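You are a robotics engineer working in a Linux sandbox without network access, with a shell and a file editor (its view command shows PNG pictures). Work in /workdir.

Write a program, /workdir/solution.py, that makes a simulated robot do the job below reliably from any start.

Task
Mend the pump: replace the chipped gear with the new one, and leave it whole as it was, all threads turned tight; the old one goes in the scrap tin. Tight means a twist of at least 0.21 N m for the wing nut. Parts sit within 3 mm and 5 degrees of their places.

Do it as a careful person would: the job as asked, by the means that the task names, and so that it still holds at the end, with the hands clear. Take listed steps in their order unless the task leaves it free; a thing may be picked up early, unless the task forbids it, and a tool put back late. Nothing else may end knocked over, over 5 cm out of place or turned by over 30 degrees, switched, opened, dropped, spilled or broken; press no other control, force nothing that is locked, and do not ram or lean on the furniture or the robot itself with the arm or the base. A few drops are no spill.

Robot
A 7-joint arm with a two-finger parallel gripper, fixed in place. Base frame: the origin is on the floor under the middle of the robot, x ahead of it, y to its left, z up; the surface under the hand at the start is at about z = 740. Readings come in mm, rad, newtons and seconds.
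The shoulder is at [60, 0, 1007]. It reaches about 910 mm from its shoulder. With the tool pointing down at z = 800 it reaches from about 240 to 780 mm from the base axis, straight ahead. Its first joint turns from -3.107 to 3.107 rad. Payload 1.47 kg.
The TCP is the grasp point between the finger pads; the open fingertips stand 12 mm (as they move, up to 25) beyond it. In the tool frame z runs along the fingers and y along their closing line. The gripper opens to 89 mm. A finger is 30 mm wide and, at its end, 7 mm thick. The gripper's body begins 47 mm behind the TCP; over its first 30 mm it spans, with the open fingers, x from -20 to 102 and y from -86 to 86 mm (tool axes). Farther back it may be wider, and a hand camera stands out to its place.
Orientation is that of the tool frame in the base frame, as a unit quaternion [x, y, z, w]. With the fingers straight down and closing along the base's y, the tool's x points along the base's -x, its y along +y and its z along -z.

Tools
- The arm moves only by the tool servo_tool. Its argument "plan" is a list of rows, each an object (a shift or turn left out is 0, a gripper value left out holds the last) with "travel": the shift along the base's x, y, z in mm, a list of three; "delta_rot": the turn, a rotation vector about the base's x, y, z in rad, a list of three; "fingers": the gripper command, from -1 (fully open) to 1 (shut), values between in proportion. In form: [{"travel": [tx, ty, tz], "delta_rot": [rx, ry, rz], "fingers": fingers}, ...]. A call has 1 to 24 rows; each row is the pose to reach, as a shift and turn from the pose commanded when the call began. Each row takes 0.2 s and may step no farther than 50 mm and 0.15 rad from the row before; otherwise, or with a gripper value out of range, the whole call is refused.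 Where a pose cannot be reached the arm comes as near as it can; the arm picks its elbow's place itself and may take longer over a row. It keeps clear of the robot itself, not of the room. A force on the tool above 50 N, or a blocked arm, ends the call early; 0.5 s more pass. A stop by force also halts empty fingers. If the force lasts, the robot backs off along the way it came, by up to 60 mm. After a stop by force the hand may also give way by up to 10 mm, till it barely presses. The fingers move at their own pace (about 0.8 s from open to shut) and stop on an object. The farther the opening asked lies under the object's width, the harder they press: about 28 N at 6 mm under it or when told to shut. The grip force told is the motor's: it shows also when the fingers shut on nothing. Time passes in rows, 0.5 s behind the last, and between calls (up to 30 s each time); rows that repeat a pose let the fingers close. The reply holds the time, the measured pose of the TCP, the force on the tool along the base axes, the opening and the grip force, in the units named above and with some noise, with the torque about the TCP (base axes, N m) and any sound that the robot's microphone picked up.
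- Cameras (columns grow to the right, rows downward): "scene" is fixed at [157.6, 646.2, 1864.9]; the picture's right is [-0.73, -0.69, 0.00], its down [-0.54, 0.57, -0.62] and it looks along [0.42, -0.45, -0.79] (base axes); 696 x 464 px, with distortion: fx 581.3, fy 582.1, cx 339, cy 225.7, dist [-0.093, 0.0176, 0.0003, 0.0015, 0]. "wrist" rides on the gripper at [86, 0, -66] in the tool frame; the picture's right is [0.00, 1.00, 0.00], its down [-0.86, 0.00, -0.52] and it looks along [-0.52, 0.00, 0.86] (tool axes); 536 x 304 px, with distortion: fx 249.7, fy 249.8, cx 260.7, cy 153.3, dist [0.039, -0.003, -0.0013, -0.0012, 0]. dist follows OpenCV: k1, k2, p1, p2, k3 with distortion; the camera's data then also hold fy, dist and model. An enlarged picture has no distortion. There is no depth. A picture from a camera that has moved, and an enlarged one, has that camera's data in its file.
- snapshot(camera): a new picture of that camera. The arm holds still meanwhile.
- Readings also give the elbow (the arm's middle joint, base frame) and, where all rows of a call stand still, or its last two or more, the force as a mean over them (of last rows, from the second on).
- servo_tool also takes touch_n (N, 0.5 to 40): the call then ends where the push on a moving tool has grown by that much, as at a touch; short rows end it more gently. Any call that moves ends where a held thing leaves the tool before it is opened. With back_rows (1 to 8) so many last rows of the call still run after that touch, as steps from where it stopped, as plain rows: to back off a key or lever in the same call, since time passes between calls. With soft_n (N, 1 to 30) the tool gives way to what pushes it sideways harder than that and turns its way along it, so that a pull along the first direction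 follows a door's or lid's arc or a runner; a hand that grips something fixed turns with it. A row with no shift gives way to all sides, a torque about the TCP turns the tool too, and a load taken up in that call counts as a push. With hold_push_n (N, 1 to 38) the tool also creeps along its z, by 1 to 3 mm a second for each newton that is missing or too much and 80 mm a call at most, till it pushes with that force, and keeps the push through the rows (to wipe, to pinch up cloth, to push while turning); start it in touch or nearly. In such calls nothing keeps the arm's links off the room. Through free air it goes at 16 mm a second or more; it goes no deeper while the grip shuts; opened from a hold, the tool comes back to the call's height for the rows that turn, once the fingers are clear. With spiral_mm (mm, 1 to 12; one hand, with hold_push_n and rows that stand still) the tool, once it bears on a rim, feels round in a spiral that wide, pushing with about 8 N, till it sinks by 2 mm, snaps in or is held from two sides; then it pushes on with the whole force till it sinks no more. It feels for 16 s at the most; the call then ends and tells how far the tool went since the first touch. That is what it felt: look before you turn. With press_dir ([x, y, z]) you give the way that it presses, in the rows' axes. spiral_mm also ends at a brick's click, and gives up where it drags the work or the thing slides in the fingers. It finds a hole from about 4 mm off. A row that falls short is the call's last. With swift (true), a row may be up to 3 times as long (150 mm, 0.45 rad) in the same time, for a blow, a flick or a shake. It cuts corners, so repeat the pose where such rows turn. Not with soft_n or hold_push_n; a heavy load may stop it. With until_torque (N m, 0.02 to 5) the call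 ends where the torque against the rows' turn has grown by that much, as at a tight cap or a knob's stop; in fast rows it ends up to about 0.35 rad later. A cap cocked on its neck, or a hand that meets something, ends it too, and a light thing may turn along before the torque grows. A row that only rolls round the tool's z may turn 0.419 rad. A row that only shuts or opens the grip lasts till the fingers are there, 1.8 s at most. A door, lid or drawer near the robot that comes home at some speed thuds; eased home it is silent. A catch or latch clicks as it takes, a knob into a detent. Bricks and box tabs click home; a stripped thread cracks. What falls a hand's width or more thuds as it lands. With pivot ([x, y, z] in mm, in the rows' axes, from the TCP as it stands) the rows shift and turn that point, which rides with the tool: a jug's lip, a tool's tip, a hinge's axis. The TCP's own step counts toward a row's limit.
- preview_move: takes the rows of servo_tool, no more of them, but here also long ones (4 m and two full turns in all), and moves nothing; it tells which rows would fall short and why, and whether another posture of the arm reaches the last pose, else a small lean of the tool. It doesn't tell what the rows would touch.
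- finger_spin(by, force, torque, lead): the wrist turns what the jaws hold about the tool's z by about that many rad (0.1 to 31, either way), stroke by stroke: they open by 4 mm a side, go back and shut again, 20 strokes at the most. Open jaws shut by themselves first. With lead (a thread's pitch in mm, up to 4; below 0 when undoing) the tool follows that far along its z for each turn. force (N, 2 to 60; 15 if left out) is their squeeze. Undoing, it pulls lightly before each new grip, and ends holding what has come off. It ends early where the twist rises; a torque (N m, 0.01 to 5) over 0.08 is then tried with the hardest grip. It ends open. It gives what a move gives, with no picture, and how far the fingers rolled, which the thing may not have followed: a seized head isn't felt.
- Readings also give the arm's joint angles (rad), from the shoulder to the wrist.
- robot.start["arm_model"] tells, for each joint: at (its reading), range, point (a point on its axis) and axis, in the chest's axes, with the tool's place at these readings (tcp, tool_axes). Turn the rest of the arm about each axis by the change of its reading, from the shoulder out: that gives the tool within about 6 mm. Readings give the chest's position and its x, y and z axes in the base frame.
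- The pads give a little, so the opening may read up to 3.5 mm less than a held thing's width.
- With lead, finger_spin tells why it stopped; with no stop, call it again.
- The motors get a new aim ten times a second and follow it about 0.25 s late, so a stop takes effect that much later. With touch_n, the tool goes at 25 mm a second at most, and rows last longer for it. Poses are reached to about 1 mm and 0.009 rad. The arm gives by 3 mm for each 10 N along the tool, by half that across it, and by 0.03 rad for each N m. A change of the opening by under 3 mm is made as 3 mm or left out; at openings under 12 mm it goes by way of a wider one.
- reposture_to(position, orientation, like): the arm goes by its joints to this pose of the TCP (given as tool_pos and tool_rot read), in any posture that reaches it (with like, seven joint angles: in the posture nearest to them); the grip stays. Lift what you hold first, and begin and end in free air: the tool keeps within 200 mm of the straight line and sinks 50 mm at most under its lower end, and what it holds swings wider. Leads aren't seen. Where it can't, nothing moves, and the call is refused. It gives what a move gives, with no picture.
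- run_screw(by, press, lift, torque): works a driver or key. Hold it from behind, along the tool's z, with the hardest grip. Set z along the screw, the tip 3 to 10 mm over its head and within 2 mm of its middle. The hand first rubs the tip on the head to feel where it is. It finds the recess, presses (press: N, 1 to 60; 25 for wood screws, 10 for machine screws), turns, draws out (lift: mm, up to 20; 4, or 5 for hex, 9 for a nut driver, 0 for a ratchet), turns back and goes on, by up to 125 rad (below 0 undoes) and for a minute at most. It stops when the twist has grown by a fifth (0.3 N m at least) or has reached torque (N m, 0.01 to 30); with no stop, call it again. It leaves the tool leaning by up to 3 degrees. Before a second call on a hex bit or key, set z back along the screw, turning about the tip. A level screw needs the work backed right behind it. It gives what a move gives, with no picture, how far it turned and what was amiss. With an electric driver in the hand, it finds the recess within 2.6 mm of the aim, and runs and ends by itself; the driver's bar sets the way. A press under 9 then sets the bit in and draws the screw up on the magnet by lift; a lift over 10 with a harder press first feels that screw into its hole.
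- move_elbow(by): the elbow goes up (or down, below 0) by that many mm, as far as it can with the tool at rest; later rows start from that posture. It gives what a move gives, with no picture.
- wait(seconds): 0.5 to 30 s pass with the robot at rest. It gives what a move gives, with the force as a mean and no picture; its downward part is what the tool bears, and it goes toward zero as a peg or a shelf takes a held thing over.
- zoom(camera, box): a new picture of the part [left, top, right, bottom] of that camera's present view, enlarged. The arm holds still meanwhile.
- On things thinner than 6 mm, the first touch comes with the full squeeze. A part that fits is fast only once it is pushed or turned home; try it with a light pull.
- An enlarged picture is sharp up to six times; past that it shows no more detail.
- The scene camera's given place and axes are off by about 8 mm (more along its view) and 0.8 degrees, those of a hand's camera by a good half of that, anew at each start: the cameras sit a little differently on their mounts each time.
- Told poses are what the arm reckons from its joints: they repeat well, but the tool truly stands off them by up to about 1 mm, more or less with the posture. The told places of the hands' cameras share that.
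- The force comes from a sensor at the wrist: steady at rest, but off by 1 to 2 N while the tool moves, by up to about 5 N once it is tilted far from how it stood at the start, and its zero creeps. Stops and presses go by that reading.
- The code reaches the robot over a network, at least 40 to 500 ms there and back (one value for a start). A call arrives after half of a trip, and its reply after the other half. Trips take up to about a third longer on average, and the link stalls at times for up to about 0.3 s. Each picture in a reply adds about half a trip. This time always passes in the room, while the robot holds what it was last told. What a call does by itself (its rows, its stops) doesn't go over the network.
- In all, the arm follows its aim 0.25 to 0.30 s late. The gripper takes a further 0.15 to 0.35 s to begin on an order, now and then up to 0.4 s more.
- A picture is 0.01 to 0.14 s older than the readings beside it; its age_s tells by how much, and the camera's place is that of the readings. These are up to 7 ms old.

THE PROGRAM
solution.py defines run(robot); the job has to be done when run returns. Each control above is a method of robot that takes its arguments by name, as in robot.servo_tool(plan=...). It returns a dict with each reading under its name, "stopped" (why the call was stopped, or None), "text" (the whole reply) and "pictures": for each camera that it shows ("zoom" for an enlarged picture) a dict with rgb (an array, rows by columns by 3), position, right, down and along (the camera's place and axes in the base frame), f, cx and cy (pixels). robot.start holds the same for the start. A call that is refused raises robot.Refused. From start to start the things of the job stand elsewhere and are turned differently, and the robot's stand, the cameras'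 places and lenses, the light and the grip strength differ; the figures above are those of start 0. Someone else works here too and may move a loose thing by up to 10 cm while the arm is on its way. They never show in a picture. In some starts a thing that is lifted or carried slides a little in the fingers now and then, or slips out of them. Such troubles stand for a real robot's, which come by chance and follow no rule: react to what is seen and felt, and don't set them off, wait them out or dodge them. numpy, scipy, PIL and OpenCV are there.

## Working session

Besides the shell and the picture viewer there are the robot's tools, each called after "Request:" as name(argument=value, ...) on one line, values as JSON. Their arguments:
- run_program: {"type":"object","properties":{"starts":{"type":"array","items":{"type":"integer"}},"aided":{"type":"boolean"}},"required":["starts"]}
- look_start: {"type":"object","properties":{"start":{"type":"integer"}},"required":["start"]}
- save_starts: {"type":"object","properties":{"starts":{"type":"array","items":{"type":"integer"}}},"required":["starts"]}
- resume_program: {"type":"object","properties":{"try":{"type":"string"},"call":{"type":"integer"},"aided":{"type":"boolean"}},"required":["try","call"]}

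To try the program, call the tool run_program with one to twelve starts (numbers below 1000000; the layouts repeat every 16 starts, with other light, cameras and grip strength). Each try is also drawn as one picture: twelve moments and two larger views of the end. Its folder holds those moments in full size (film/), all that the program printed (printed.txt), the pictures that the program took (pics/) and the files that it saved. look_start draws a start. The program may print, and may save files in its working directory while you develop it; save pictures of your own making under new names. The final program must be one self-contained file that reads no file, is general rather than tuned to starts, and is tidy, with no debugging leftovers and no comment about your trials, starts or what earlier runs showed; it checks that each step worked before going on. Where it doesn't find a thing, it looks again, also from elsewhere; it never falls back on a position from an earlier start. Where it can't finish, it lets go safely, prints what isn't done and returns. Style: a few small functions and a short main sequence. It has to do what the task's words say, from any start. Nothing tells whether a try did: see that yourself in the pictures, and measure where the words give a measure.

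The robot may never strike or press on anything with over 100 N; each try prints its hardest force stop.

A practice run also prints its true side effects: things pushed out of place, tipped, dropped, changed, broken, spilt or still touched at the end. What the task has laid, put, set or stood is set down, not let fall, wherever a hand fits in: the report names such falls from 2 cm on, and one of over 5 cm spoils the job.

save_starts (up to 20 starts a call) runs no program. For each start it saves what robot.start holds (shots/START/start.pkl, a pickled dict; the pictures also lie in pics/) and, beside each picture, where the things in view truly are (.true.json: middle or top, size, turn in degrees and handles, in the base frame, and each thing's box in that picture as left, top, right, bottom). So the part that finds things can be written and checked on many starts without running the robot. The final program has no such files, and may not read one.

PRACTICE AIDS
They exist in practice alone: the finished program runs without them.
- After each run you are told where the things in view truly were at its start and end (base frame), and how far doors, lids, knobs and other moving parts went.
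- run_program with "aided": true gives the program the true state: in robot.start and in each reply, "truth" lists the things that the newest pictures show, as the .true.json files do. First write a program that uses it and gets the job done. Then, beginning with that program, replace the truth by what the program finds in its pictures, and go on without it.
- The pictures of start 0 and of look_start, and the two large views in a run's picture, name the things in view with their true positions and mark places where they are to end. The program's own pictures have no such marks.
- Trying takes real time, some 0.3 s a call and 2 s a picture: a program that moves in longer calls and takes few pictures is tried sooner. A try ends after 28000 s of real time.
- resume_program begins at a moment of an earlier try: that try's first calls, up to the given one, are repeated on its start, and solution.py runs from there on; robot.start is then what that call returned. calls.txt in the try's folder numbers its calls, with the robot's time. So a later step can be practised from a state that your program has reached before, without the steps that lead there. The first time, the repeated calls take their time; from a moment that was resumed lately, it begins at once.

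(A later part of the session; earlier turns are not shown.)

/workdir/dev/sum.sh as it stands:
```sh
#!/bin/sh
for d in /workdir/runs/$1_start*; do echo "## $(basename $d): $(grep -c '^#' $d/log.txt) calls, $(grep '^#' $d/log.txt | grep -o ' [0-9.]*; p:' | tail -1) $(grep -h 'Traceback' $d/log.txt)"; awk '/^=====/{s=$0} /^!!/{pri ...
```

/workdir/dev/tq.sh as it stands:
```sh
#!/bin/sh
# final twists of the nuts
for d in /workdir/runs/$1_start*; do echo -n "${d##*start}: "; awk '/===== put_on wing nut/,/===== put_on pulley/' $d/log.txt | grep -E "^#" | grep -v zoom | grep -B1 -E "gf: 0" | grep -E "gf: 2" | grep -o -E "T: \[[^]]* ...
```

Request:
run_program(starts=[141,145,146,147,148,149,150,151,152,153,154,155])

```text
start 141: the program ran to its end; ended at 1165 s after 511 calls; force stops 0; side effects: none; picture: runs/033_start141/film.png
truly, at the start (base frame, mm): new gear middle [658.0, -43.0, 774.0], turned -100.0 degrees; pump cover middle [735.0, 130.0, 804.0], turned -90.0 degrees; belt pulley middle [735.0, 148.0, 828.0], turned -90.0 degrees; wing nut middle [735.0, 182.0, 813.0], turned -90.0 degrees; wing nut middle [735.0, 78.0, 813.0], turned -90.0 degrees; yellow shaft cap middle [735.0, 148.0, 851.0], turned -90.0 degrees; tin top [840.0, -120.0, 756.0], turned -90.0 degrees; pump body middle [735.0, 130.0, 784.0], turned -90.0 degrees; pump parts board middle [775.0, 130.0, 751.0], turned -90.0 degrees
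truly, at the end (base frame, mm): pump cover middle [735.0, 130.0, 804.0], turned -90.0 degrees; belt pulley middle [735.0, 148.0, 828.0], turned -90.0 degrees; wing nut middle [734.0, 182.0, 813.0], turned -124.0 degrees; wing nut middle [734.0, 78.0, 813.0], turned -128.0 degrees; yellow shaft cap middle [735.0, 148.0, 851.0], turned -90.0 degrees; chipped gear middle [838.0, -131.0, 777.0], turned -23.0 degrees; tin top [840.0, -120.0, 756.0], turned -90.0 degrees; pump body middle [734.0, 130.0, 784.0], turned -90.0 degrees; pump parts board middle [775.0, 130.0, 751.0], turned -90.0 degrees
Setback: the wing nut slipped out of the fingers.
The pump is mended.

start 145: the program ran to its end; ended at 980 s after 478 calls; force stops 0; side effects: none; picture: runs/033_start145/film.png
truly, at the start (base frame, mm): new gear middle [553.0, 68.0, 773.0], turned 121.0 degrees; pump cover middle [635.0, 230.0, 804.0], turned -90.0 degrees; belt pulley middle [635.0, 248.0, 828.0], turned -90.0 degrees; wing nut middle [635.0, 282.0, 813.0], turned -90.0 degrees; wing nut middle [635.0, 178.0, 813.0], turned -90.0 degrees; yellow shaft cap middle [635.0, 248.0, 851.0], turned -90.0 degrees; tin top [740.0, -20.0, 756.0], turned -90.0 degrees; pump body middle [635.0, 230.0, 784.0], turned -90.0 degrees; pump parts board middle [675.0, 230.0, 751.0], turned -90.0 degrees; scrap tin middle [740.0, -20.0, 767.0], turned -90.0 degrees
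truly, at the end (base frame, mm): pump cover middle [635.0, 231.0, 804.0], turned -90.0 degrees; belt pulley middle [636.0, 249.0, 828.0], turned -89.0 degrees; wing nut middle [635.0, 283.0, 813.0], turned -123.0 degrees; wing nut middle [635.0, 179.0, 813.0], turned 52.0 degrees; yellow shaft cap middle [636.0, 249.0, 851.0], turned -91.0 degrees; chipped gear middle [740.0, -19.0, 778.0], turned -72.0 degrees; tin top [740.0, -19.0, 756.0], turned -90.0 degrees; pump body middle [635.0, 231.0, 784.0], turned -90.0 degrees; pump parts board middle [675.0, 231.0, 751.0], turned -90.0 degrees; gear pump leaflet middle [948.0, 263.0, 873.0], turned -89.0 degrees
The pump is mended.

start 146: the program ran to its end; ended at 1166 s after 484 calls; force stops 0; side effects: none; picture: runs/033_start146/film.png
truly, at the start (base frame, mm): new gear middle [559.0, 151.0, 774.0], turned 44.0 degrees; pump cover middle [585.0, 280.0, 804.0], turned -90.0 degrees; belt pulley middle [585.0, 298.0, 828.0], turned -90.0 degrees; wing nut middle [585.0, 332.0, 813.0], turned -90.0 degrees; wing nut middle [585.0, 228.0, 813.0], turned -90.0 degrees; yellow shaft cap middle [585.0, 298.0, 851.0], turned -90.0 degrees; tin top [645.0, 37.0, 756.0], turned 86.0 degrees; scrap tin middle [645.0, 37.0, 767.0], turned 86.0 degrees; pump body middle [585.0, 280.0, 784.0], turned -90.0 degrees
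truly, at the end (base frame, mm): pump cover middle [585.0, 280.0, 804.0], turned -90.0 degrees; belt pulley middle [585.0, 298.0, 828.0], turned -90.0 degrees; wing nut middle [584.0, 332.0, 813.0], turned -128.0 degrees; wing nut middle [584.0, 228.0, 813.0], turned 49.0 degrees; yellow shaft cap middle [584.0, 298.0, 851.0], turned -90.0 degrees; chipped gear middle [644.0, 38.0, 778.0], turned -73.0 degrees; tin top [645.0, 37.0, 756.0], turned 86.0 degrees; pump body middle [584.0, 280.0, 784.0], turned -90.0 degrees; pump parts board middle [625.0, 280.0, 751.0], turned -90.0 degrees; gear pump leaflet middle [895.0, 276.0, 873.0], turned -90.0 degrees; scrap tin middle [645.0, 37.0, 767.0], turned 86.0 degrees
The pump is mended.

start 147: the program ran to its end; ended at 1013 s after 484 calls; force stops 0; side effects: none; picture: runs/033_start147/film.png
truly, at the start (base frame, mm): new gear middle [493.0, -83.0, 774.0], turned -66.0 degrees; pump cover middle [585.0, 180.0, 804.0], turned -90.0 degrees; belt pulley middle [585.0, 198.0, 828.0], turned -90.0 degrees; wing nut middle [585.0, 232.0, 813.0], turned -90.0 degrees; wing nut middle [585.0, 128.0, 813.0], turned -90.0 degrees; yellow shaft cap middle [585.0, 198.0, 851.0], turned -90.0 degrees; tin top [690.0, -70.0, 756.0], turned -90.0 degrees; pump body middle [585.0, 180.0, 784.0], turned -90.0 degrees; pump parts board middle [625.0, 180.0, 751.0], turned -90.0 degrees; scrap tin middle [690.0, -70.0, 767.0], turned -90.0 degrees
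truly, at the end (base frame, mm): pump cover middle [585.0, 180.0, 804.0], turned -90.0 degrees; belt pulley middle [585.0, 198.0, 828.0], turned -90.0 degrees; wing nut middle [584.0, 232.0, 813.0], turned -125.0 degrees; wing nut middle [585.0, 128.0, 813.0], turned -131.0 degrees; yellow shaft cap middle [584.0, 198.0, 851.0], turned -89.0 degrees; chipped gear middle [691.0, -70.0, 778.0], turned -72.0 degrees; tin top [691.0, -70.0, 756.0], turned -90.0 degrees; pump body middle [584.0, 180.0, 784.0], turned -90.0 degrees; pump parts board middle [625.0, 180.0, 751.0], turned -90.0 degrees; gear pump leaflet middle [895.0, 180.0, 873.0], turned -90.0 degrees
The pump is mended.

start 148: the program ran to its end; ended at 1220 s after 583 calls; force stops 0; side effects: none; picture: runs/033_start148/film.png
truly, at the start (base frame, mm): new gear middle [517.0, -2.0, 774.0], turned -36.0 degrees; pump cover middle [585.0, 280.0, 804.0], turned -90.0 degrees; belt pulley middle [585.0, 298.0, 828.0], turned -90.0 degrees; wing nut middle [585.0, 332.0, 813.0], turned -90.0 degrees; wing nut middle [585.0, 228.0, 813.0], turned -90.0 degrees; yellow shaft cap middle [585.0, 298.0, 851.0], turned -90.0 degrees; tin top [690.0, 30.0, 756.0], turned -90.0 degrees; pump body middle [585.0, 280.0, 784.0], turned -90.0 degrees; pump parts board middle [625.0, 280.0, 751.0], turned -90.0 degrees
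truly, at the end (base frame, mm): pump cover middle [585.0, 280.0, 804.0], turned -90.0 degrees; belt pulley middle [585.0, 298.0, 828.0], turned -21.0 degrees; wing nut middle [584.0, 332.0, 813.0], turned -126.0 degrees; wing nut middle [584.0, 228.0, 813.0], turned -162.0 degrees; yellow shaft cap middle [584.0, 298.0, 851.0], turned -92.0 degrees; chipped gear middle [690.0, 30.0, 778.0], turned -75.0 degrees; tin top [690.0, 30.0, 756.0], turned -90.0 degrees; pump body middle [584.0, 280.0, 784.0], turned -90.0 degrees; pump parts board middle [625.0, 280.0, 751.0], turned -90.0 degrees; gear pump leaflet middle [900.0, 280.0, 873.0], turned -90.0 degrees
Setback: the pulley slipped out of the fingers.
Setback: the wing nut slipped out of the fingers.
Setback: the wing nut has moved.
The pump is mended.

start 149: the program ran to its end; ended at 1143 s after 524 calls; force stops 0; side effects: none; picture: runs/033_start149/film.png
truly, at the start (base frame, mm): new gear middle [535.0, -93.0, 774.0], turned -109.0 degrees; pump cover middle [585.0, 180.0, 804.0], turned -90.0 degrees; belt pulley middle [585.0, 198.0, 828.0], turned -90.0 degrees; wing nut middle [585.0, 232.0, 813.0], turned -90.0 degrees; wing nut middle [585.0, 128.0, 813.0], turned -90.0 degrees; yellow shaft cap middle [585.0, 198.0, 851.0], turned -90.0 degrees; tin top [690.0, -70.0, 756.0], turned -90.0 degrees
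truly, at the end (base frame, mm): pump cover middle [584.0, 180.0, 804.0], turned -90.0 degrees; belt pulley middle [584.0, 198.0, 828.0], turned -88.0 degrees; wing nut middle [584.0, 232.0, 813.0], turned 54.0 degrees; wing nut middle [584.0, 128.0, 813.0], turned 56.0 degrees; yellow shaft cap middle [584.0, 198.0, 851.0], turned -107.0 degrees; chipped gear middle [690.0, -70.0, 778.0], turned 12.0 degrees; tin top [690.0, -70.0, 756.0], turned -90.0 degrees; pump body middle [584.0, 180.0, 784.0], turned -90.0 degrees; pump parts board middle [625.0, 180.0, 751.0], turned -90.0 degrees; gear pump leaflet middle [895.0, 180.0, 873.0], turned -90.0 degrees
Setback: the chipped gear slipped out of the fingers.
Setback: the shaft cap has moved.
The pump is mended.

start 150: the program ran to its end; ended at 961 s after 465 calls; force stops 0; side effects: none; picture: runs/033_start150/film.png
truly, at the start (base frame, mm): new gear middle [584.0, -37.0, 774.0], turned 54.0 degrees; pump cover middle [685.0, 230.0, 804.0], turned -90.0 degrees; belt pulley middle [685.0, 248.0, 828.0], turned -90.0 degrees; wing nut middle [685.0, 282.0, 813.0], turned -90.0 degrees; wing nut middle [685.0, 178.0, 813.0], turned -90.0 degrees; yellow shaft cap middle [685.0, 248.0, 851.0], turned -90.0 degrees; tin top [790.0, -20.0, 756.0], turned -90.0 degrees; pump body middle [685.0, 230.0, 784.0], turned -90.0 degrees
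truly, at the end (base frame, mm): pump cover middle [685.0, 230.0, 804.0], turned -91.0 degrees; belt pulley middle [685.0, 248.0, 828.0], turned -88.0 degrees; wing nut middle [685.0, 282.0, 813.0], turned -123.0 degrees; wing nut middle [684.0, 178.0, 813.0], turned 55.0 degrees; yellow shaft cap middle [685.0, 248.0, 851.0], turned -87.0 degrees; chipped gear middle [774.0, -19.0, 778.0], turned -72.0 degrees; tin top [790.0, -20.0, 756.0], turned -90.0 degrees; pump body middle [684.0, 230.0, 784.0], turned -90.0 degrees; pump parts board middle [725.0, 230.0, 751.0], turned -90.0 degrees
The pump is mended.

start 151: the program ran to its end; ended at 1111 s after 475 calls; force stops 0; side effects: none; picture: runs/033_start151/film.png
truly, at the start (base frame, mm): new gear middle [547.0, 6.0, 761.0], turned 9.0 degrees; pump cover middle [685.0, 230.0, 804.0], turned -90.0 degrees; belt pulley middle [685.0, 248.0, 828.0], turned -90.0 degrees; wing nut middle [685.0, 178.0, 813.0], turned -90.0 degrees; yellow shaft cap middle [685.0, 248.0, 851.0], turned -90.0 degrees; tin top [790.0, -20.0, 756.0], turned -90.0 degrees; pump body middle [685.0, 230.0, 784.0], turned -90.0 degrees; pump parts board middle [725.0, 230.0, 751.0], turned -90.0 degrees; scrap tin middle [790.0, -20.0, 767.0], turned -90.0 degrees
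truly, at the end (base frame, mm): pump cover middle [684.0, 230.0, 804.0], turned -90.0 degrees; belt pulley middle [684.0, 248.0, 828.0], turned -90.0 degrees; wing nut middle [684.0, 282.0, 813.0], turned -126.0 degrees; wing nut middle [684.0, 178.0, 813.0], turned 54.0 degrees; yellow shaft cap middle [684.0, 248.0, 851.0], turned -87.0 degrees; chipped gear middle [774.0, -19.0, 778.0], turned -74.0 degrees; tin top [790.0, -20.0, 756.0], turned -90.0 degrees; pump body middle [684.0, 230.0, 784.0], turned -90.0 degrees; pump parts board middle [725.0, 230.0, 751.0], turned -90.0 degrees
The pump is mended.

start 152: the program ran to its end; ended at 1136 s after 481 calls; force stops 0; side effects: none; picture: runs/033_start152/film.png
truly, at the start (base frame, mm): new gear middle [539.0, 5.0, 774.0], turned 38.0 degrees; pump cover middle [635.0, 280.0, 804.0], turned -90.0 degrees; belt pulley middle [635.0, 298.0, 828.0], turned -90.0 degrees; wing nut middle [635.0, 332.0, 813.0], turned -90.0 degrees; wing nut middle [635.0, 228.0, 813.0], turned -90.0 degrees; yellow shaft cap middle [635.0, 298.0, 851.0], turned -90.0 degrees; tin top [740.0, 30.0, 756.0], turned -90.0 degrees
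truly, at the end (base frame, mm): pump cover middle [635.0, 281.0, 804.0], turned -90.0 degrees; belt pulley middle [635.0, 298.0, 828.0], turned -95.0 degrees; wing nut middle [634.0, 332.0, 813.0], turned -128.0 degrees; wing nut middle [634.0, 228.0, 813.0], turned 50.0 degrees; yellow shaft cap middle [634.0, 298.0, 851.0], turned -91.0 degrees; chipped gear middle [740.0, 31.0, 778.0], turned -72.0 degrees; tin top [740.0, 31.0, 756.0], turned -90.0 degrees; pump body middle [634.0, 280.0, 784.0], turned -90.0 degrees; pump parts board middle [675.0, 281.0, 751.0], turned -90.0 degrees
Setback: the pulley has moved.
The pump is mended.

start 153: the program ran to its end; ended at 1061 s after 469 calls; force stops 0; side effects: none; picture: runs/033_start153/film.png
truly, at the start (base frame, mm): new gear middle [511.0, -129.0, 774.0], turned -90.0 degrees; pump cover middle [585.0, 130.0, 804.0], turned -90.0 degrees; belt pulley middle [585.0, 148.0, 828.0], turned -90.0 degrees; wing nut middle [585.0, 182.0, 813.0], turned -90.0 degrees; wing nut middle [585.0, 78.0, 813.0], turned -90.0 degrees; yellow shaft cap middle [585.0, 148.0, 851.0], turned -90.0 degrees; tin top [690.0, -120.0, 756.0], turned -90.0 degrees; pump body middle [585.0, 130.0, 784.0], turned -90.0 degrees; pump parts board middle [625.0, 130.0, 751.0], turned -90.0 degrees
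truly, at the end (base frame, mm): pump cover middle [585.0, 130.0, 804.0], turned -90.0 degrees; belt pulley middle [585.0, 148.0, 828.0], turned -88.0 degrees; wing nut middle [585.0, 182.0, 813.0], turned -125.0 degrees; wing nut middle [585.0, 78.0, 813.0], turned 54.0 degrees; yellow shaft cap middle [585.0, 148.0, 851.0], turned -90.0 degrees; chipped gear middle [691.0, -121.0, 778.0], turned -73.0 degrees; tin top [690.0, -120.0, 756.0], turned -90.0 degrees; pump body middle [585.0, 130.0, 784.0], turned -90.0 degrees; pump parts board middle [625.0, 130.0, 751.0], turned -90.0 degrees; gear pump leaflet middle [895.0, 130.0, 873.0], turned -90.0 degrees
The pump is mended.

start 154: the program ran to its end; ended at 1046 s after 451 calls; force stops 0; side effects: none; picture: runs/033_start154/film.png
truly, at the start (base frame, mm): new gear middle [550.0, -71.0, 774.0], turned -21.0 degrees; pump cover middle [585.0, 180.0, 804.0], turned -90.0 degrees; belt pulley middle [585.0, 198.0, 828.0], turned -90.0 degrees; wing nut middle [585.0, 232.0, 813.0], turned -90.0 degrees; wing nut middle [585.0, 128.0, 813.0], turned -90.0 degrees; yellow shaft cap middle [585.0, 198.0, 851.0], turned -90.0 degrees; tin top [690.0, -70.0, 756.0], turned -90.0 degrees; pump body middle [585.0, 180.0, 784.0], turned -90.0 degrees; pump parts board middle [625.0, 180.0, 751.0], turned -90.0 degrees
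truly, at the end (base frame, mm): pump cover middle [585.0, 180.0, 804.0], turned -90.0 degrees; belt pulley middle [585.0, 198.0, 828.0], turned -88.0 degrees; wing nut middle [585.0, 232.0, 813.0], turned -124.0 degrees; wing nut middle [584.0, 128.0, 813.0], turned 51.0 degrees; yellow shaft cap middle [585.0, 198.0, 851.0], turned -91.0 degrees; chipped gear middle [691.0, -69.0, 778.0], turned -72.0 degrees; tin top [690.0, -70.0, 756.0], turned -90.0 degrees; pump body middle [585.0, 180.0, 784.0], turned -90.0 degrees; pump parts board middle [625.0, 180.0, 751.0], turned -90.0 degrees; gear pump leaflet middle [895.0, 180.0, 873.0], turned -90.0 degrees
The pump is mended.

start 155: the program ran to its end; ended at 1066 s after 498 calls; force stops 0; side effects: none; picture: runs/033_start155/film.png
truly, at the start (base frame, mm): new gear middle [516.0, 150.0, 774.0], turned -112.0 degrees; pump cover middle [585.0, 280.0, 804.0], turned -90.0 degrees; belt pulley middle [585.0, 298.0, 828.0], turned -90.0 degrees; wing nut middle [585.0, 332.0, 813.0], turned -90.0 degrees; wing nut middle [585.0, 228.0, 813.0], turned -90.0 degrees; yellow shaft cap middle [585.0, 298.0, 851.0], turned -90.0 degrees; tin top [575.0, -1.0, 756.0], turned -1.0 degrees; pump body middle [585.0, 280.0, 784.0], turned -90.0 degrees; pump parts board middle [625.0, 280.0, 751.0], turned -90.0 degrees
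truly, at the end (base frame, mm): pump cover middle [585.0, 280.0, 804.0], turned -90.0 degrees; belt pulley middle [585.0, 298.0, 828.0], turned -90.0 degrees; wing nut middle [585.0, 332.0, 813.0], turned -126.0 degrees; wing nut middle [584.0, 228.0, 813.0], turned 52.0 degrees; yellow shaft cap middle [585.0, 297.0, 851.0], turned -87.0 degrees; chipped gear middle [575.0, 0.0, 778.0], turned -73.0 degrees; tin top [575.0, -1.0, 756.0], turned -1.0 degrees; pump body middle [584.0, 280.0, 784.0], turned -90.0 degrees; pump parts board middle [625.0, 280.0, 751.0], turned -90.0 degrees; gear pump leaflet middle [898.0, 274.0, 873.0], turned -89.0 degrees
Setback: the cover slipped out of the fingers.
Setback: the cover slipped out of the fingers.
The pump is mended.
```

```bash
cd /workdir; dev/tq.sh 033; dev/sum.sh 033; awk '/===== put_on wing nut/,/===== put_on pulley/' runs/033_start148/log.txt | grep -v zoom | cut -c1-230 | head -120
```

```text
141: 0.42 0.35 
145: 0.32 0.32 
146: 0.39 0.4 
147: 0.39 0.32 
148: 0.37 0.41 
149: 0.32 0.4 
150: 0.35 0.32 
151: 0.36 0.4 
152: 0.36 0.38 
153: 0.31 0.32 
154: 0.33 0.34 
155: 0.34 0.36 
## 033_start141: 511 calls,  1164.8; p: 
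277 take_off wing nut !! Setback: the wing nut slipped out of the fingers.
766 free_hand !! The pump is mended.
 [take_off shaft cap: pop ] [take_off wing nut: ] [put_on shaft cap: ]
## 033_start145: 478 calls,  979.8; p: 
683 free_hand !! The pump is mended.
 [take_off shaft cap: pop ] [put_on shaft cap: ]
## 033_start146: 484 calls,  1165.3; p: 
676 free_hand !! The pump is mended.
 [take_off shaft cap: pop ] [put_on shaft cap: ]
## 033_start147: 484 calls,  1013.4; p: 
669 free_hand !! The pump is mended.
 [take_off shaft cap: pop ] [put_on shaft cap: ]
## 033_start148: 583 calls,  1219.7; p: 
102 take_off pulley !! Setback: the pulley slipped out of the fingers.
205 take_off wing nut !! Setback: the wing nut slipped out of the fingers.
522 put_on wing nut !! Setback: the wing nut has moved.
845 free_hand !! The pump is mended.
 [take_off shaft cap: pop ] [put_on shaft cap: ]
## 033_start149: 524 calls,  1143.3; p: 
304 scrap chipped gear !! Setback: the chipped gear slipped out of the fingers.
692 put_on shaft cap !! Setback: the shaft cap has moved.
750 free_hand !! The pump is mended.
 [take_off shaft cap: pop ] [put_on shaft cap: ]
## 033_start150: 465 calls,  960.6; p: 
652 free_hand !! The pump is mended.
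 [take_off shaft cap: pop ] [put_on shaft cap: ]
## 033_start151: 475 calls,  1110.4; p: 
672 free_hand !! The pump is mended.
 [take_off shaft cap: pop ] [put_on shaft cap: ]
## 033_start152: 481 calls,  1135.9; p: 
596 put_on pulley !! Setback: the pulley has moved.
696 free_hand !! The pump is mended.
 [take_off shaft cap: pop ] [put_on shaft cap: ]
## 033_start153: 469 calls,  1060.5; p: 
659 free_hand !! The pump is mended.
 [take_off shaft cap: pop ] [put_on shaft cap: ]
## 033_start154: 451 calls,  1046.1; p: 
606 free_hand !! The pump is mended.
 [take_off shaft cap: pop ] [put_on shaft cap: ]
## 033_start155: 498 calls,  1066.4; p: 
271 take_off cover !! Setback: the cover slipped out of the fingers.
417 put_on cover !! Setback: the cover slipped out of the fingers.
695 free_hand !! The pump is mended.
 [take_off shaft cap: pop ] [put_on shaft cap: ]
===== put_on wing nut
#350   711.7; p: [583.9, 279.6, 906.8]; F: [-0.2, 1.4, 0.7]; T: [-0.19, -0.03, 0.0]; gap: 88.4; gf: 0.0 yaw -0 lean 0 j 0.0 0.5 0.6 1.6 -0.3 1.1 -2.5
    REFINE1f 0.49 pump at [583.9 280.  783.6] yaw 89.8 tilt 0.0
    PUMP pump at [583.9 280.  783.6] yaw 89.8 tilt 0.0 [0.7 0.9 5.2] gear 18.8
#352   717.2; p: [474.5, 386.6, 901.1]; F: [-0.2, 1.5, 0.9]; T: [-0.21, -0.04, 0.02]; gap: 88.4; gf: 0.2 yaw 177 lean 0 j 0.6 0.4 0.1 1.7 -0.1 1.0 0.8
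#353   720.3; p: [421.8, 438.6, 898.7]; F: [-0.2, 1.2, 1.1]; T: [-0.16, -0.03, 0.02]; gap: 88.4; gf: 0.0 yaw -270 lean 0 j 0.9 0.4 -0.0 1.7 0.0 1.0 2.4
    REFINE1f 0.68 wing nut at [420.6 439.  748.8] yaw -90.1 tilt 0.0
    GRIP proper w 3.2 tip [ 0.  0. 11.] line [ 0. -1.  0.] lean 0 0.0s
#355   723.3; p: [420.7, 439.2, 844.4]; F: [-0.2, 1.5, 0.7]; T: [-0.21, -0.02, 0.02]; gap: 19.1; gf: 0.0 yaw -270 lean 0 j 0.9 0.5 -0.0 1.8 0.0 0.9 2.4
#356   724.3; p: [420.9, 439.2, 809.8]; F: [-0.5, 1.8, 0.5]; T: [-0.25, -0.08, 0.01]; gap: 19.1; gf: 0.1 yaw -270 lean 0 j 0.9 0.5 -0.0 1.8 0.0 0.8 2.4
    REFINE2f 0.02 wing nut at [420.3 438.8 748.8] yaw -84.1 tilt 0.0
    RECOG 0.00 wing nut [421. 439. 740.] [(0.06, 0), (0.04, 173), (0.04, 119), (0.04, 88)] 0.9s 
!! Setback: the wing nut has moved.
#358   727.2; p: [420.5, 438.9, 848.9]; F: [-0.5, 1.3, 0.9]; T: [-0.18, -0.07, 0.02]; gap: 35.3; gf: 0.0 yaw -270 lean 0 j 0.9 0.5 -0.0 1.8 0.0 0.9 2.4
#359   732.7; p: [548.6, 314.6, 903.6]; F: [-0.6, 1.9, 0.9]; T: [-0.26, -0.07, 0.0]; gap: 35.3; gf: 0.1 yaw -99 lean 0 j 0.3 0.4 0.3 1.7 -0.2 1.1 -0.7
#360   735.5; p: [584.2, 279.6, 906.6]; F: [0.1, 1.9, 0.8]; T: [-0.26, 0.01, 0.01]; gap: 88.4; gf: 0.1 yaw -52 lean 0 j 0.1 0.5 0.4 1.6 -0.2 1.1 -1.6
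    REFINE1f 0.47 pump at [583.6 280.  783.6] yaw 89.6 tilt 0.0
    PUMP pump at [583.6 280.  783.6] yaw 89.6 tilt 0.0 [0.7 0.9 5.2] gear 18.8
#362   738.8; p: [420.4, 439.4, 898.3]; F: [0.3, 1.6, 0.9]; T: [-0.22, 0.06, 0.01]; gap: 88.4; gf: 0.0 yaw 33 lean 0 j 0.2 0.5 0.8 1.7 -0.4 1.1 -2.6
    REFINE1f 0.02 wing nut at [420.4 438.1 748.8] yaw -89.9 tilt 0.0
    RECOG 0.00 wing nut [421. 439. 740.] [(0.05, 178), (0.05, 45), (0.04, 0), (0.03, 177)] 0.9s 
#364   745.0; p: [424.7, 284.5, 973.6]; F: [-0.6, 1.8, 0.2]; T: [-0.26, -0.06, 0.0]; gap: 88.4; gf: 0.0 yaw -143 lean 0 j 0.2 -0.0 0.5 2.1 0.0 1.1 0.0
#365   750.3; p: [430.0, 129.5, 1050.2]; F: [-0.3, 1.8, 0.7]; T: [-0.25, -0.03, 0.01]; gap: 88.4; gf: 0.1 yaw -319 lean 0 j -0.2 -0.3 0.5 2.1 0.2 1.3 2.6
#366 reposture_to  751.1; p: [430.0, 129.6, 1050.2]; F: [-0.2, 2.0, 0.9]; T: [-0.27, -0.02, 0.01]; gap: 88.4; gf: 0.1 yaw -319 lean 0 j -0.2 -0.3 0.5 2.1 0.1 1.3 2.6
#367   756.1; p: [395.5, 264.9, 1029.1]; F: [-0.2, 1.2, 1.1]; T: [-0.16, -0.02, 0.02]; gap: 88.4; gf: 0.0 yaw -143 lean 0 j 0.3 -0.2 0.3 2.0 0.1 1.3 -0.0
#368   761.4; p: [362.8, 400.4, 1007.5]; F: [-0.1, 1.7, 0.9]; T: [-0.24, -0.02, 0.01]; gap: 88.4; gf: 0.1 yaw 34 lean 0 j 0.5 0.1 0.4 1.8 -0.0 1.2 -2.8
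    RECOG 0.48 wing nut [424. 508. 748.] [(0.48, 0), (0.45, 0), (0.36, 178), (0.35, 38)] 0.7s wing nut at [434.8 522.1 749. ] yaw 70.5 tilt 0.0
#371   764.4; p: [434.0, 521.7, 898.9]; F: [-0.2, 1.7, 1.2]; T: [-0.25, -0.02, 0.02]; gap: 88.4; gf: 0.0 yaw 37 lean 0 j 0.7 0.7 0.4 1.3 -0.3 1.2 -2.7
    REFINE1 0.66 wing nut at [434.4 523.  749.1] yaw 70.6 tilt 0.0
    RECOG 0.66 wing nut [435. 522. 740.] [(0.66, 0), (0.66, 0), (0.39, 178), (0.37, 44)] 0.8s wing nut at [434.4 523.  749.1] yaw 70.6 tilt 0.0
    REFINE1 0.21 wing nut at [434.8 523.4 756. ] yaw 175.3 tilt 176.9
    GRIP proper w 3.2 tip [ 0.  0. 11.] line [ 0. -1.  0.] lean 0 0.0s
#373   771.8; p: [434.3, 522.6, 845.0]; F: [-0.5, 1.7, 1.0]; T: [-0.24, -0.07, 0.01]; gap: 19.1; gf: 0.1 yaw -109 lean 0 j 1.0 0.7 -0.0 1.4 0.0 1.0 -0.3
#374   773.4; p: [435.0, 523.7, 811.6]; F: [0.0, 1.7, 0.8]; T: [-0.23, 0.01, 0.01]; gap: 19.1; gf: 0.1 yaw -109 lean 0 j 1.0 0.8 -0.0 1.4 0.0 1.0 -0.3
    OFF 1.5 [0.6 0.7 1.2]
    REFINE2 0.65 wing nut at [435.  522.3 748.7] yaw 70.6 tilt 0.0
    RECOG 0.69 wing nut [434. 523. 740.] [(0.69, 0), (0.69, 0), (0.69, 0), (0.43, 178)] 0.8s wing nut at [435.  522.4 748.9] yaw 70.4 tilt 0.0
    REFINE1 0.19 wing nut at [435.  521.9 756. ] yaw -130.1 tilt 177.1
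#376   776.2; p: [435.3, 523.1, 800.1]; F: [0.2, 1.5, 1.1]; T: [-0.21, 0.03, 0.01]; gap: 19.1; gf: 0.0 yaw -109 lean 0 j 1.0 0.8 -0.0 1.4 0.0 1.0 -0.3
#377  {'touch_n': 5} 778.1; p: [434.7, 522.8, 775.6]; F: [0.0, 1.3, 0.9]; T: [-0.18, 0.0, 0.02]; gap: 19.1; gf: 0.0 yaw -109 lean 0 j 1.0 0.8 -0.0 1.4 0.0 0.9 -0.3
#378   779.9; p: [434.7, 522.8, 775.6]; F: [-0.2, 1.2, 0.8]; T: [-0.17, -0.03, 0.02]; gap: 3.1; gf: 24.9 yaw -109 lean 0 j 1.0 0.8 -0.0 1.4 0.0 0.9 -0.3
#379  {'touch_n': 12} 780.9; p: [434.8, 522.8, 783.8]; F: [-0.3, 1.3, 0.8]; T: [-0.19, -0.03, 0.02]; gap: 3.1; gf: 25.5 yaw -109 lean 0 j 1.0 0.8 -0.0 1.4 0.0 0.9 -0.3
#380   782.0; p: [434.7, 522.4, 809.1]; F: [0.0, 1.2, 0.9]; T: [-0.17, -0.02, 0.02]; gap: 3.1; gf: 25.4 yaw -109 lean 0 j 1.0 0.8 -0.0 1.4 0.0 1.0 -0.3
    INHAND [-0.2 -0.  36.4] pitch 0.0 wing nut at [434.5 522.3 781.7] yaw 71.0 tilt 0.2
#382   787.6; p: [559.7, 275.2, 901.4]; F: [-0.4, 1.3, 1.1]; T: [-0.18, -0.06, 0.02]; gap: 3.1; gf: 24.6 yaw -275 lean 0 j 1.0 0.5 -0.6 1.7 0.3 1.1 2.0
#383   789.3; p: [582.9, 228.6, 902.6]; F: [0.0, 1.4, 0.8]; T: [-0.19, -0.01, 0.02]; gap: 3.1; gf: 25.4 yaw -307 lean 0 j 1.0 0.5 -0.8 1.7 0.4 1.1 2.4
    INHAND [-0.   0.1 36.9] pitch 0.0 wing nut at [582.9 228.7 874.7] yaw -127.1 tilt 0.1
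#385   790.3; p: [583.7, 228.3, 898.1]; F: [-0.2, 1.5, 0.8]; T: [-0.22, -0.02, 0.01]; gap: 3.1; gf: 25.3 yaw -306 lean 0 j 1.0 0.5 -0.8 1.7 0.4 1.1 2.4
#386  {'touch_n': 4} 793.9; p: [584.0, 228.8, 845.5]; F: [0.0, 1.5, 1.8]; T: [-0.2, -0.02, 0.02]; gap: 3.1; gf: 25.5; stopped in row 15: touch; online yaw -306 lean 0 j 1.0 0.6 -0.7 1.8 0.5 1.0 2.3
#387  {'touch_n': 4} 795.0; p: [584.0, 228.8, 845.5]; F: [0.0, 1.7, 1.9]; T: [-0.21, -0.04, 0.02]; gap: 3.1; gf: 25.4; stopped in row 3: touch; online yaw -306 lean 0 j 1.0 0.6 -0.7 1.8 0.5 1.0 2.3
#388   799.4; p: [584.3, 229.0, 845.7]; F: [-0.5, 1.5, 1.2]; T: [-0.23, -0.04, 0.04]; gap: 3.1; gf: 25.3 yaw -486 lean 0 j 0.5 0.5 -0.2 1.8 0.1 0.9 -0.6
#389  {'until_torque': 0.15} 801.1; p: [584.2, 227.6, 845.3]; F: [0.7, -1.1, 1.2]; T: [-0.21, -0.03, 0.05]; gap: 3.1; gf: 25.0 yaw -241 lean 0 j 0.8 0.5 -0.5 1.8 0.3 0.9 1.3
    OFF 1.6 [ 0.2 -1.3 -0.9]
#390   802.1; p: [584.2, 227.7, 845.3]; F: [3.3, -0.1, -3.8]; T: [-0.22, -0.08, 0.05]; gap: 3.1; gf: 25.3 yaw -241 lean 0 j 0.8 0.5 -0.5 1.8 0.3 0.9 1.3
    OFF 4.1 [ 0.2 -1.2 -3.9]
#391   802.9; p: [584.2, 227.7, 845.3]; F: [0.4, -1.1, 1.1]; T: [-0.25, -0.03, 0.04]; gap: 3.1; gf: 25.3 yaw -241 lean 0 j 0.8 0.5 -0.5 1.8 0.3 0.9 1.3
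    OFF 1.5 [ 0.2 -1.2 -0.9]
#392   807.4; p: [583.4, 228.7, 845.6]; F: [-0.3, 0.4, 1.0]; T: [-0.26, -0.04, 0.0]; gap: 3.1; gf: 25.2 yaw -420 lean 0 j 0.4 0.5 0.0 1.8 -0.0 0.9 -1.7
#393  {'until_torque': 0.15} 809.6; p: [583.9, 228.0, 845.0]; F: [0.2, -1.0, 1.2]; T: [-0.2, -0.05, 0.04]; gap: 3.1; gf: 25.5 yaw 120 lean 0 j 0.9 0.5 -0.5 1.8 0.3 0.9 1.3
#394   813.9; p: [583.4, 229.2, 845.0]; F: [-0.4, 1.1, 1.2]; T: [-0.18, 0.0, 0.06]; gap: 3.1; gf: 25.0 yaw -420 lean 0 j 0.4 0.5 -0.0 1.8 0.0 0.9 -1.7
#395  {'until_torque': 0.15} 816.1; p: [584.1, 227.7, 844.4]; F: [0.1, -1.3, 1.4]; T: [-0.21, -0.01, 0.02]; gap: 3.1; gf: 25.4 yaw 120 lean 0 j 0.9 0.5 -0.6 1.8 0.3 0.9 1.2
    OFF 1.6 [ 0.1 -1.2 -1. ]
#396   820.4; p: [583.1, 229.6, 844.6]; F: [-1.9, 0.8, 1.3]; T: [-0.25, 0.0, 0.03]; gap: 3.1; gf: 25.8 yaw -420 lean 0 j 0.4 0.5 -0.0 1.8 0.0 0.9 -1.7
#397  {'until_torque': 0.15} 822.7; p: [584.5, 227.2, 844.1]; F: [1.6, -1.7, 1.1]; T: [-0.17, -0.05, 0.04]; gap: 3.1; gf: 25.0 yaw 120 lean 0 j 0.9 0.5 -0.6 1.8 0.4 0.9 1.2
    OFF 2.0 [ 0.5 -1.7 -0.8]
#398   826.7; p: [583.8, 228.5, 844.2]; F: [-0.9, 0.6, 1.5]; T: [-0.23, 0.05, 0.03]; gap: 3.1; gf: 25.5 yaw -420 lean 0 j 0.4 0.5 -0.0 1.8 0.0 0.9 -1.7
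#399  {'until_torque': 0.15} 828.9; p: [583.8, 228.3, 843.7]; F: [0.2, -1.6, 1.0]; T: [-0.12, 0.01, 0.04]; gap: 3.1; gf: 25.5 yaw -240 lean 0 j 0.9 0.6 -0.6 1.8 0.4 0.9 1.2
#400   833.5; p: [583.4, 229.5, 843.6]; F: [-1.9, 0.7, 1.2]; T: [-0.21, 0.01, 0.02]; gap: 3.1; gf: 25.3 yaw -420 lean 0 j 0.5 0.5 -0.1 1.8 0.0 0.9 -1.7
#401  {'until_torque': 0.15} 835.7; p: [584.0, 227.5, 842.9]; F: [1.3, -1.6, 1.1]; T: [-0.19, -0.07, 0.05]; gap: 3.1; gf: 25.7 yaw 120 lean 0 j 0.9 0.6 -0.6 1.8 0.4 0.9 1.2
    OFF 1.7 [ 0.  -1.4 -1. ]
#402   840.2; p: [583.5, 229.1, 842.9]; F: [-0.9, 1.0, 1.0]; T: [-0.21, 0.03, 0.01]; gap: 3.1; gf: 25.1 yaw -420 lean 0 j 0.5 0.5 -0.1 1.8 0.0 0.9 -1.7
#403  {'until_torque': 0.15} 842.4; p: [584.1, 227.7, 842.1]; F: [0.0, -0.1, 1.0]; T: [-0.25, -0.09, 0.04]; gap: 3.1; gf: 25.8 yaw 120 lean 0 j 1.0 0.6 -0.6 1.8 0.4 0.9 1.2
    OFF 1.8 [ 0.1 -1.2 -1.3]
#404   846.9; p: [583.3, 229.4, 842.4]; F: [-1.5, 0.6, 1.3]; T: [-0.21, 0.02, 0.03]; gap: 3.1; gf: 25.2 yaw -420 lean 0 j 0.5 0.5 -0.1 1.8 0.0 0.9 -1.7
#405  {'until_torque': 0.15} 849.2; p: [584.3, 227.4, 841.6]; F: [1.2, -1.2, 1.0]; T: [-0.2, 0.03, 0.05]; gap: 3.1; gf: 25.4 yaw 120 lean 0 j 0.9 0.6 -0.6 1.8 0.4 0.9 1.2
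    OFF 2.0 [ 0.3 -1.5 -1.3]
#406   853.2; p: [583.7, 228.7, 842.0]; F: [-1.2, 0.7, 0.7]; T: [-0.16, 0.0, 0.03]; gap: 3.1; gf: 25.6 yaw -420 lean 0 j 0.5 0.5 -0.1 1.8 0.0 0.9 -1.7
#407  {'until_torque': 0.15} 855.5; p: [583.9, 228.2, 841.5]; F: [0.2, -1.4, 1.4]; T: [-0.18, -0.02, 0.05]; gap: 3.1; gf: 24.9 yaw 120 lean 0 j 1.0 0.6 -0.7 1.8 0.4 1.0 1.2
#408   860.1; p: [583.5, 228.8, 842.0]; F: [-0.1, 1.3, 1.2]; T: [-0.17, 0.0, 0.0]; gap: 3.1; gf: 25.6 yaw -420 lean 0 j 0.5 0.5 -0.1 1.8 0.1 0.9 -1.7
#409  {'until_torque': 0.15} 864.0; p: [583.9, 228.0, 841.4]; F: [0.1, -1.2, 1.1]; T: [-0.18, 0.0, 0.02]; gap: 3.1; gf: 25.3 yaw 120 lean 0 j 1.0 0.6 -0.7 1.8 0.4 1.0 1.2
#410   868.5; p: [583.6, 229.1, 841.6]; F: [-0.7, 0.9, 1.1]; T: [-0.22, 0.01, 0.01]; gap: 3.1; gf: 25.3 yaw -420 lean 0 j 0.5 0.5 -0.1 1.8 0.1 0.9 -1.7
#411  {'until_torque': 0.15} 872.4; p: [584.1, 228.2, 840.8]; F: [0.7, -1.0, 1.3]; T: [-0.17, -0.03, 0.01]; gap: 3.1; gf: 25.4 yaw 120 lean 0 j 1.0 0.6 -0.7 1.8 0.5 1.0 1.2
#412   876.9; p: [583.6, 228.7, 841.8]; F: [-1.3, 0.7, 1.0]; T: [-0.24, -0.01, 0.0]; gap: 3.1; gf: 25.3 yaw -60 lean 0 j 0.6 0.5 -0.2 1.8 0.1 0.9 -1.7
#413  {'until_torque': 0.15} 880.7; p: [584.0, 228.3, 841.1]; F: [-1.2, -1.3, 1.5]; T: [-0.18, 0.0, 0.03]; gap: 3.1; gf: 25.9 yaw 120 lean 0 j 1.0 0.6 -0.7 1.8 0.5 1.0 1.2
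#414   885.0; p: [583.6, 229.0, 841.7]; F: [-1.3, 0.4, 1.3]; T: [-0.16, 0.01, 0.03]; gap: 3.1; gf: 25.4 yaw -60 lean 0 j 0.6 0.5 -0.2 1.8 0.1 0.9 -1.7
#415  {'until_torque': 0.15} 887.3; p: [584.2, 228.9, 841.5]; F: [0.0, 1.5, 0.8]; T: [-0.26, 0.02, -0.1]; gap: 3.1; gf: 25.0; stopped in row 9: the torque grew by the amount asked; the commanded pose is now the measured one yaw -1
#416   888.3; p: [584.3, 228.9, 841.5]; F: [0.1, 0.6, 1.0]; T: [-0.16, 0.01, 0.15]; gap: 3.1; gf: 25.4 yaw -143 lean 0 j 0.8 0.5 -0.4 1.8 0.3 0.9 -0.4
#417   889.3; p: [584.3, 228.9, 841.5]; F: [0.1, 1.0, 0.9]; T: [-0.2, -0.03, 0.18]; gap: 3.1; gf: 24.8 yaw -146 lean 0 j 0.8 0.5 -0.4 1.8 0.3 0.9 -0.4
#418   890.4; p: [584.3, 228.9, 841.5]; F: [-0.1, 1.4, 1.2]; T: [-0.18, -0.05, 0.21]; gap: 3.1; gf: 25.3 yaw -149 lean 0 j 0.8 0.5 -0.5 1.8 0.3 0.9 -0.3
#419   891.4; p: [584.3, 228.9, 841.5]; F: [1.5, 1.8, 0.9]; T: [-0.18, -0.07, 0.21]; gap: 3.1; gf: 25.9 yaw -151 lean 0 j 0.8 0.5 -0.5 1.8 0.3 0.9 -0.3
#420   892.4; p: [584.3, 228.8, 841.5]; F: [0.2, 1.6, 1.1]; T: [-0.31, 0.08, 0.3]; gap: 3.6; gf: 25.4 yaw -154 lean 0 j 0.8 0.5 -0.5 1.8 0.3 0.9 -0.2
#421   893.4; p: [584.3, 228.8, 841.5]; F: [-1.7, 0.5, 2.4]; T: [-0.17, -0.15, 0.28]; gap: 3.6; gf: 25.3 yaw -157 lean 0 j 0.8 0.5 -0.5 1.8 0.3 0.9 -0.2
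#422   894.4; p: [584.3, 228.8, 841.5]; F: [-1.6, 0.2, 2.2]; T: [-0.09, -0.21, 0.32]; gap: 3.6; gf: 25.3 yaw -160 lean 0 j 0.8 0.5 -0.5 1.8 0.3 0.9 -0.1
#423   895.5; p: [584.3, 228.8, 841.5]; F: [-2.4, 1.1, 2.9]; T: [-0.23, 0.03, 0.37]; gap: 3.6; gf: 25.3 yaw -163 lean 0 j 0.8 0.5 -0.5 1.8 0.3 0.9 -0.1
#424   897.5; p: [583.9, 228.9, 877.2]; F: [-0.4, 1.5, 1.0]; T: [-0.21, -0.06, 0.01]; gap: 19.9; gf: 0.1 yaw -163 lean 0 j 0.8 0.5 -0.5 1.7 0.3 1.0 -0.1
#425   902.6; p: [584.1, 279.9, 906.9]; F: [-0.1, 1.4, 0.8]; T: [-0.2, -0.02, 0.01]; gap: 88.8; gf: 0.2 yaw -52 lean 0 j 0.6 0.5 -0.2 1.6 0.1 1.1 -1.8
    REFINE1f 0.46 pump at [583.4 280.2 783.6] yaw 89.5 tilt 0.0
    RECOG 0.44 pump [584. 280. 752.] [(0.44, 0), (0.39, 0), (0.39, 0), (0.12, 0)] 0.4s pump at [583.1 280.2 784.8] yaw 89.6 tilt 0.0
    PUMP pump at [583.4 280.2 783.6] yaw 89.5 tilt 0.0 [0.7 0.9 5.2] gear 18.8
#427   908.6; p: [582.8, 243.9, 946.2]; F: [-0.3, 1.5, 0.8]; T: [-0.21, -0.05, 0.01]; gap: 88.8; gf: 0.1 yaw 125 lean 0 j 1.0 0.5 -0.7 1.6 0.3 1.2 1.2
#428   911.5; p: [582.7, 228.2, 963.1]; F: [-0.2, 1.5, 1.1]; T: [-0.21, -0.04, 0.02]; gap: 88.8; gf: 0.2 yaw -314 lean 0 j 1.2 0.5 -0.9 1.6 0.4 1.3 2.5
    REFINE1f 0.60 wing nut at [583.3 228.1 812.6] yaw -162.2 tilt 0.0
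===== put_on wing nut
#430   913.8; p: [429.9, 129.7, 1049.6]; F: [-0.1, 1.4, 1.2]; T: [-0.2, -0.02, 0.01]; gap: 88.8; gf: 0.0 yaw -314 lean 0 j 1.3 -0.5 -0.8 2.1 -0.3 1.4 3.0
#431 reposture_to  916.3; p: [430.0, 130.2, 1049.6]; F: [-0.3, 1.3, 1.0]; T: [-0.18, -0.06, 0.01]; gap: 88.8; gf: 0.0 yaw -314 lean 0 j -0.2 -0.3 0.4 2.1 0.1 1.3 2.5
#432   921.5; p: [518.7, 216.8, 967.9]; F: [-0.6, 1.1, 1.4]; T: [-0.14, -0.12, 0.01]; gap: 88.8; gf: 0.1 yaw -494 lean 0 j 0.1 0.1 0.4 1.9 -0.1 1.1 -0.3
#433   925.7; p: [583.1, 280.6, 907.0]; F: [-0.5, 1.7, 1.1]; T: [-0.23, -0.08, 0.02]; gap: 88.8; gf: 0.1 yaw -0 lean 0 j -0.0 0.6 0.7 1.6 -0.4 1.1 -2.4
    REFINE1f 0.50 pump at [583.7 279.8 783.6] yaw 89.7 tilt 0.0
    PUMP pump at [583.7 279.8 783.6] yaw 89.7 tilt 0.0 [0.7 0.9 5.2] gear 18.8
#435   928.2; p: [429.1, 130.2, 1049.2]; F: [-0.2, 1.5, 0.7]; T: [-0.21, -0.03, 0.02]; gap: 88.8; gf: 0.1 yaw -1 lean 0 j -0.4 -0.4 0.6 2.1 0.2 1.4 -3.0
#436 reposture_to  930.3; p: [429.7, 129.7, 1049.7]; F: [-0.5, 1.6, 1.3]; T: [-0.23, -0.1, 0.01]; gap: 88.8; gf: 0.0 yaw -0 lean 0 j 0.8 -0.3 -0.4 2.1 -0.1 1.3 -2.7
#437   933.5; p: [391.7, 169.2, 904.7]; F: [-0.1, 1.5, 0.9]; T: [-0.2, -0.04, 0.02]; gap: 88.8; gf: 0.0 yaw -90 lean 0 j 0.6 -0.2 -0.1 2.5 -0.0 0.9 -1.1
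    REFINE1 0.10 wing nut at [391.1 168.3 755.9] yaw -21.3 tilt 76.2
    RECOG 0.53 wing nut [391. 169. 743.] [(0.53, 118), (0.29, 39), (0.26, 84), (0.24, 0)] 0.8s wing nut at [384.  158.5 746.9] yaw 26.7 tilt 118.8
    GRIP proper w 29.2 tip [-0.  0. 20.] line [-1. -0. -0.] lean 0 0.0s
#439   940.6; p: [388.3, 150.4, 837.2]; F: [-0.4, 1.3, 1.2]; T: [-0.19, -0.05, 0.03]; gap: 44.7; gf: 0.1 yaw -242 lean 0 j 0.2 -0.1 0.2 2.6 0.0 0.7 1.5
#440   941.5; p: [388.2, 150.1, 801.7]; F: [-0.3, 1.4, 1.3]; T: [-0.19, -0.05, 0.03]; gap: 44.7; gf: 0.1 yaw -242 lean 0 j 0.2 -0.0 0.2 2.6 0.0 0.5 1.5
    REFINE2 0.51 wing nut at [383.9 158.1 746. ] yaw 27.7 tilt 119.0
    RECOG 0.54 wing nut [384. 159. 741.] [(0.54, 119), (0.35, 173), (0.35, 173), (0.3, 97)] 0.7s wing nut at [383.6 158.6 745.3] yaw 29.9 tilt 119.3
#442   943.4; p: [388.0, 149.4, 790.9]; F: [-0.3, 1.3, 1.4]; T: [-0.17, -0.06, 0.02]; gap: 44.7; gf: 0.1 yaw -242 lean 0 j 0.2 -0.0 0.2 2.6 0.0 0.5 1.5
```

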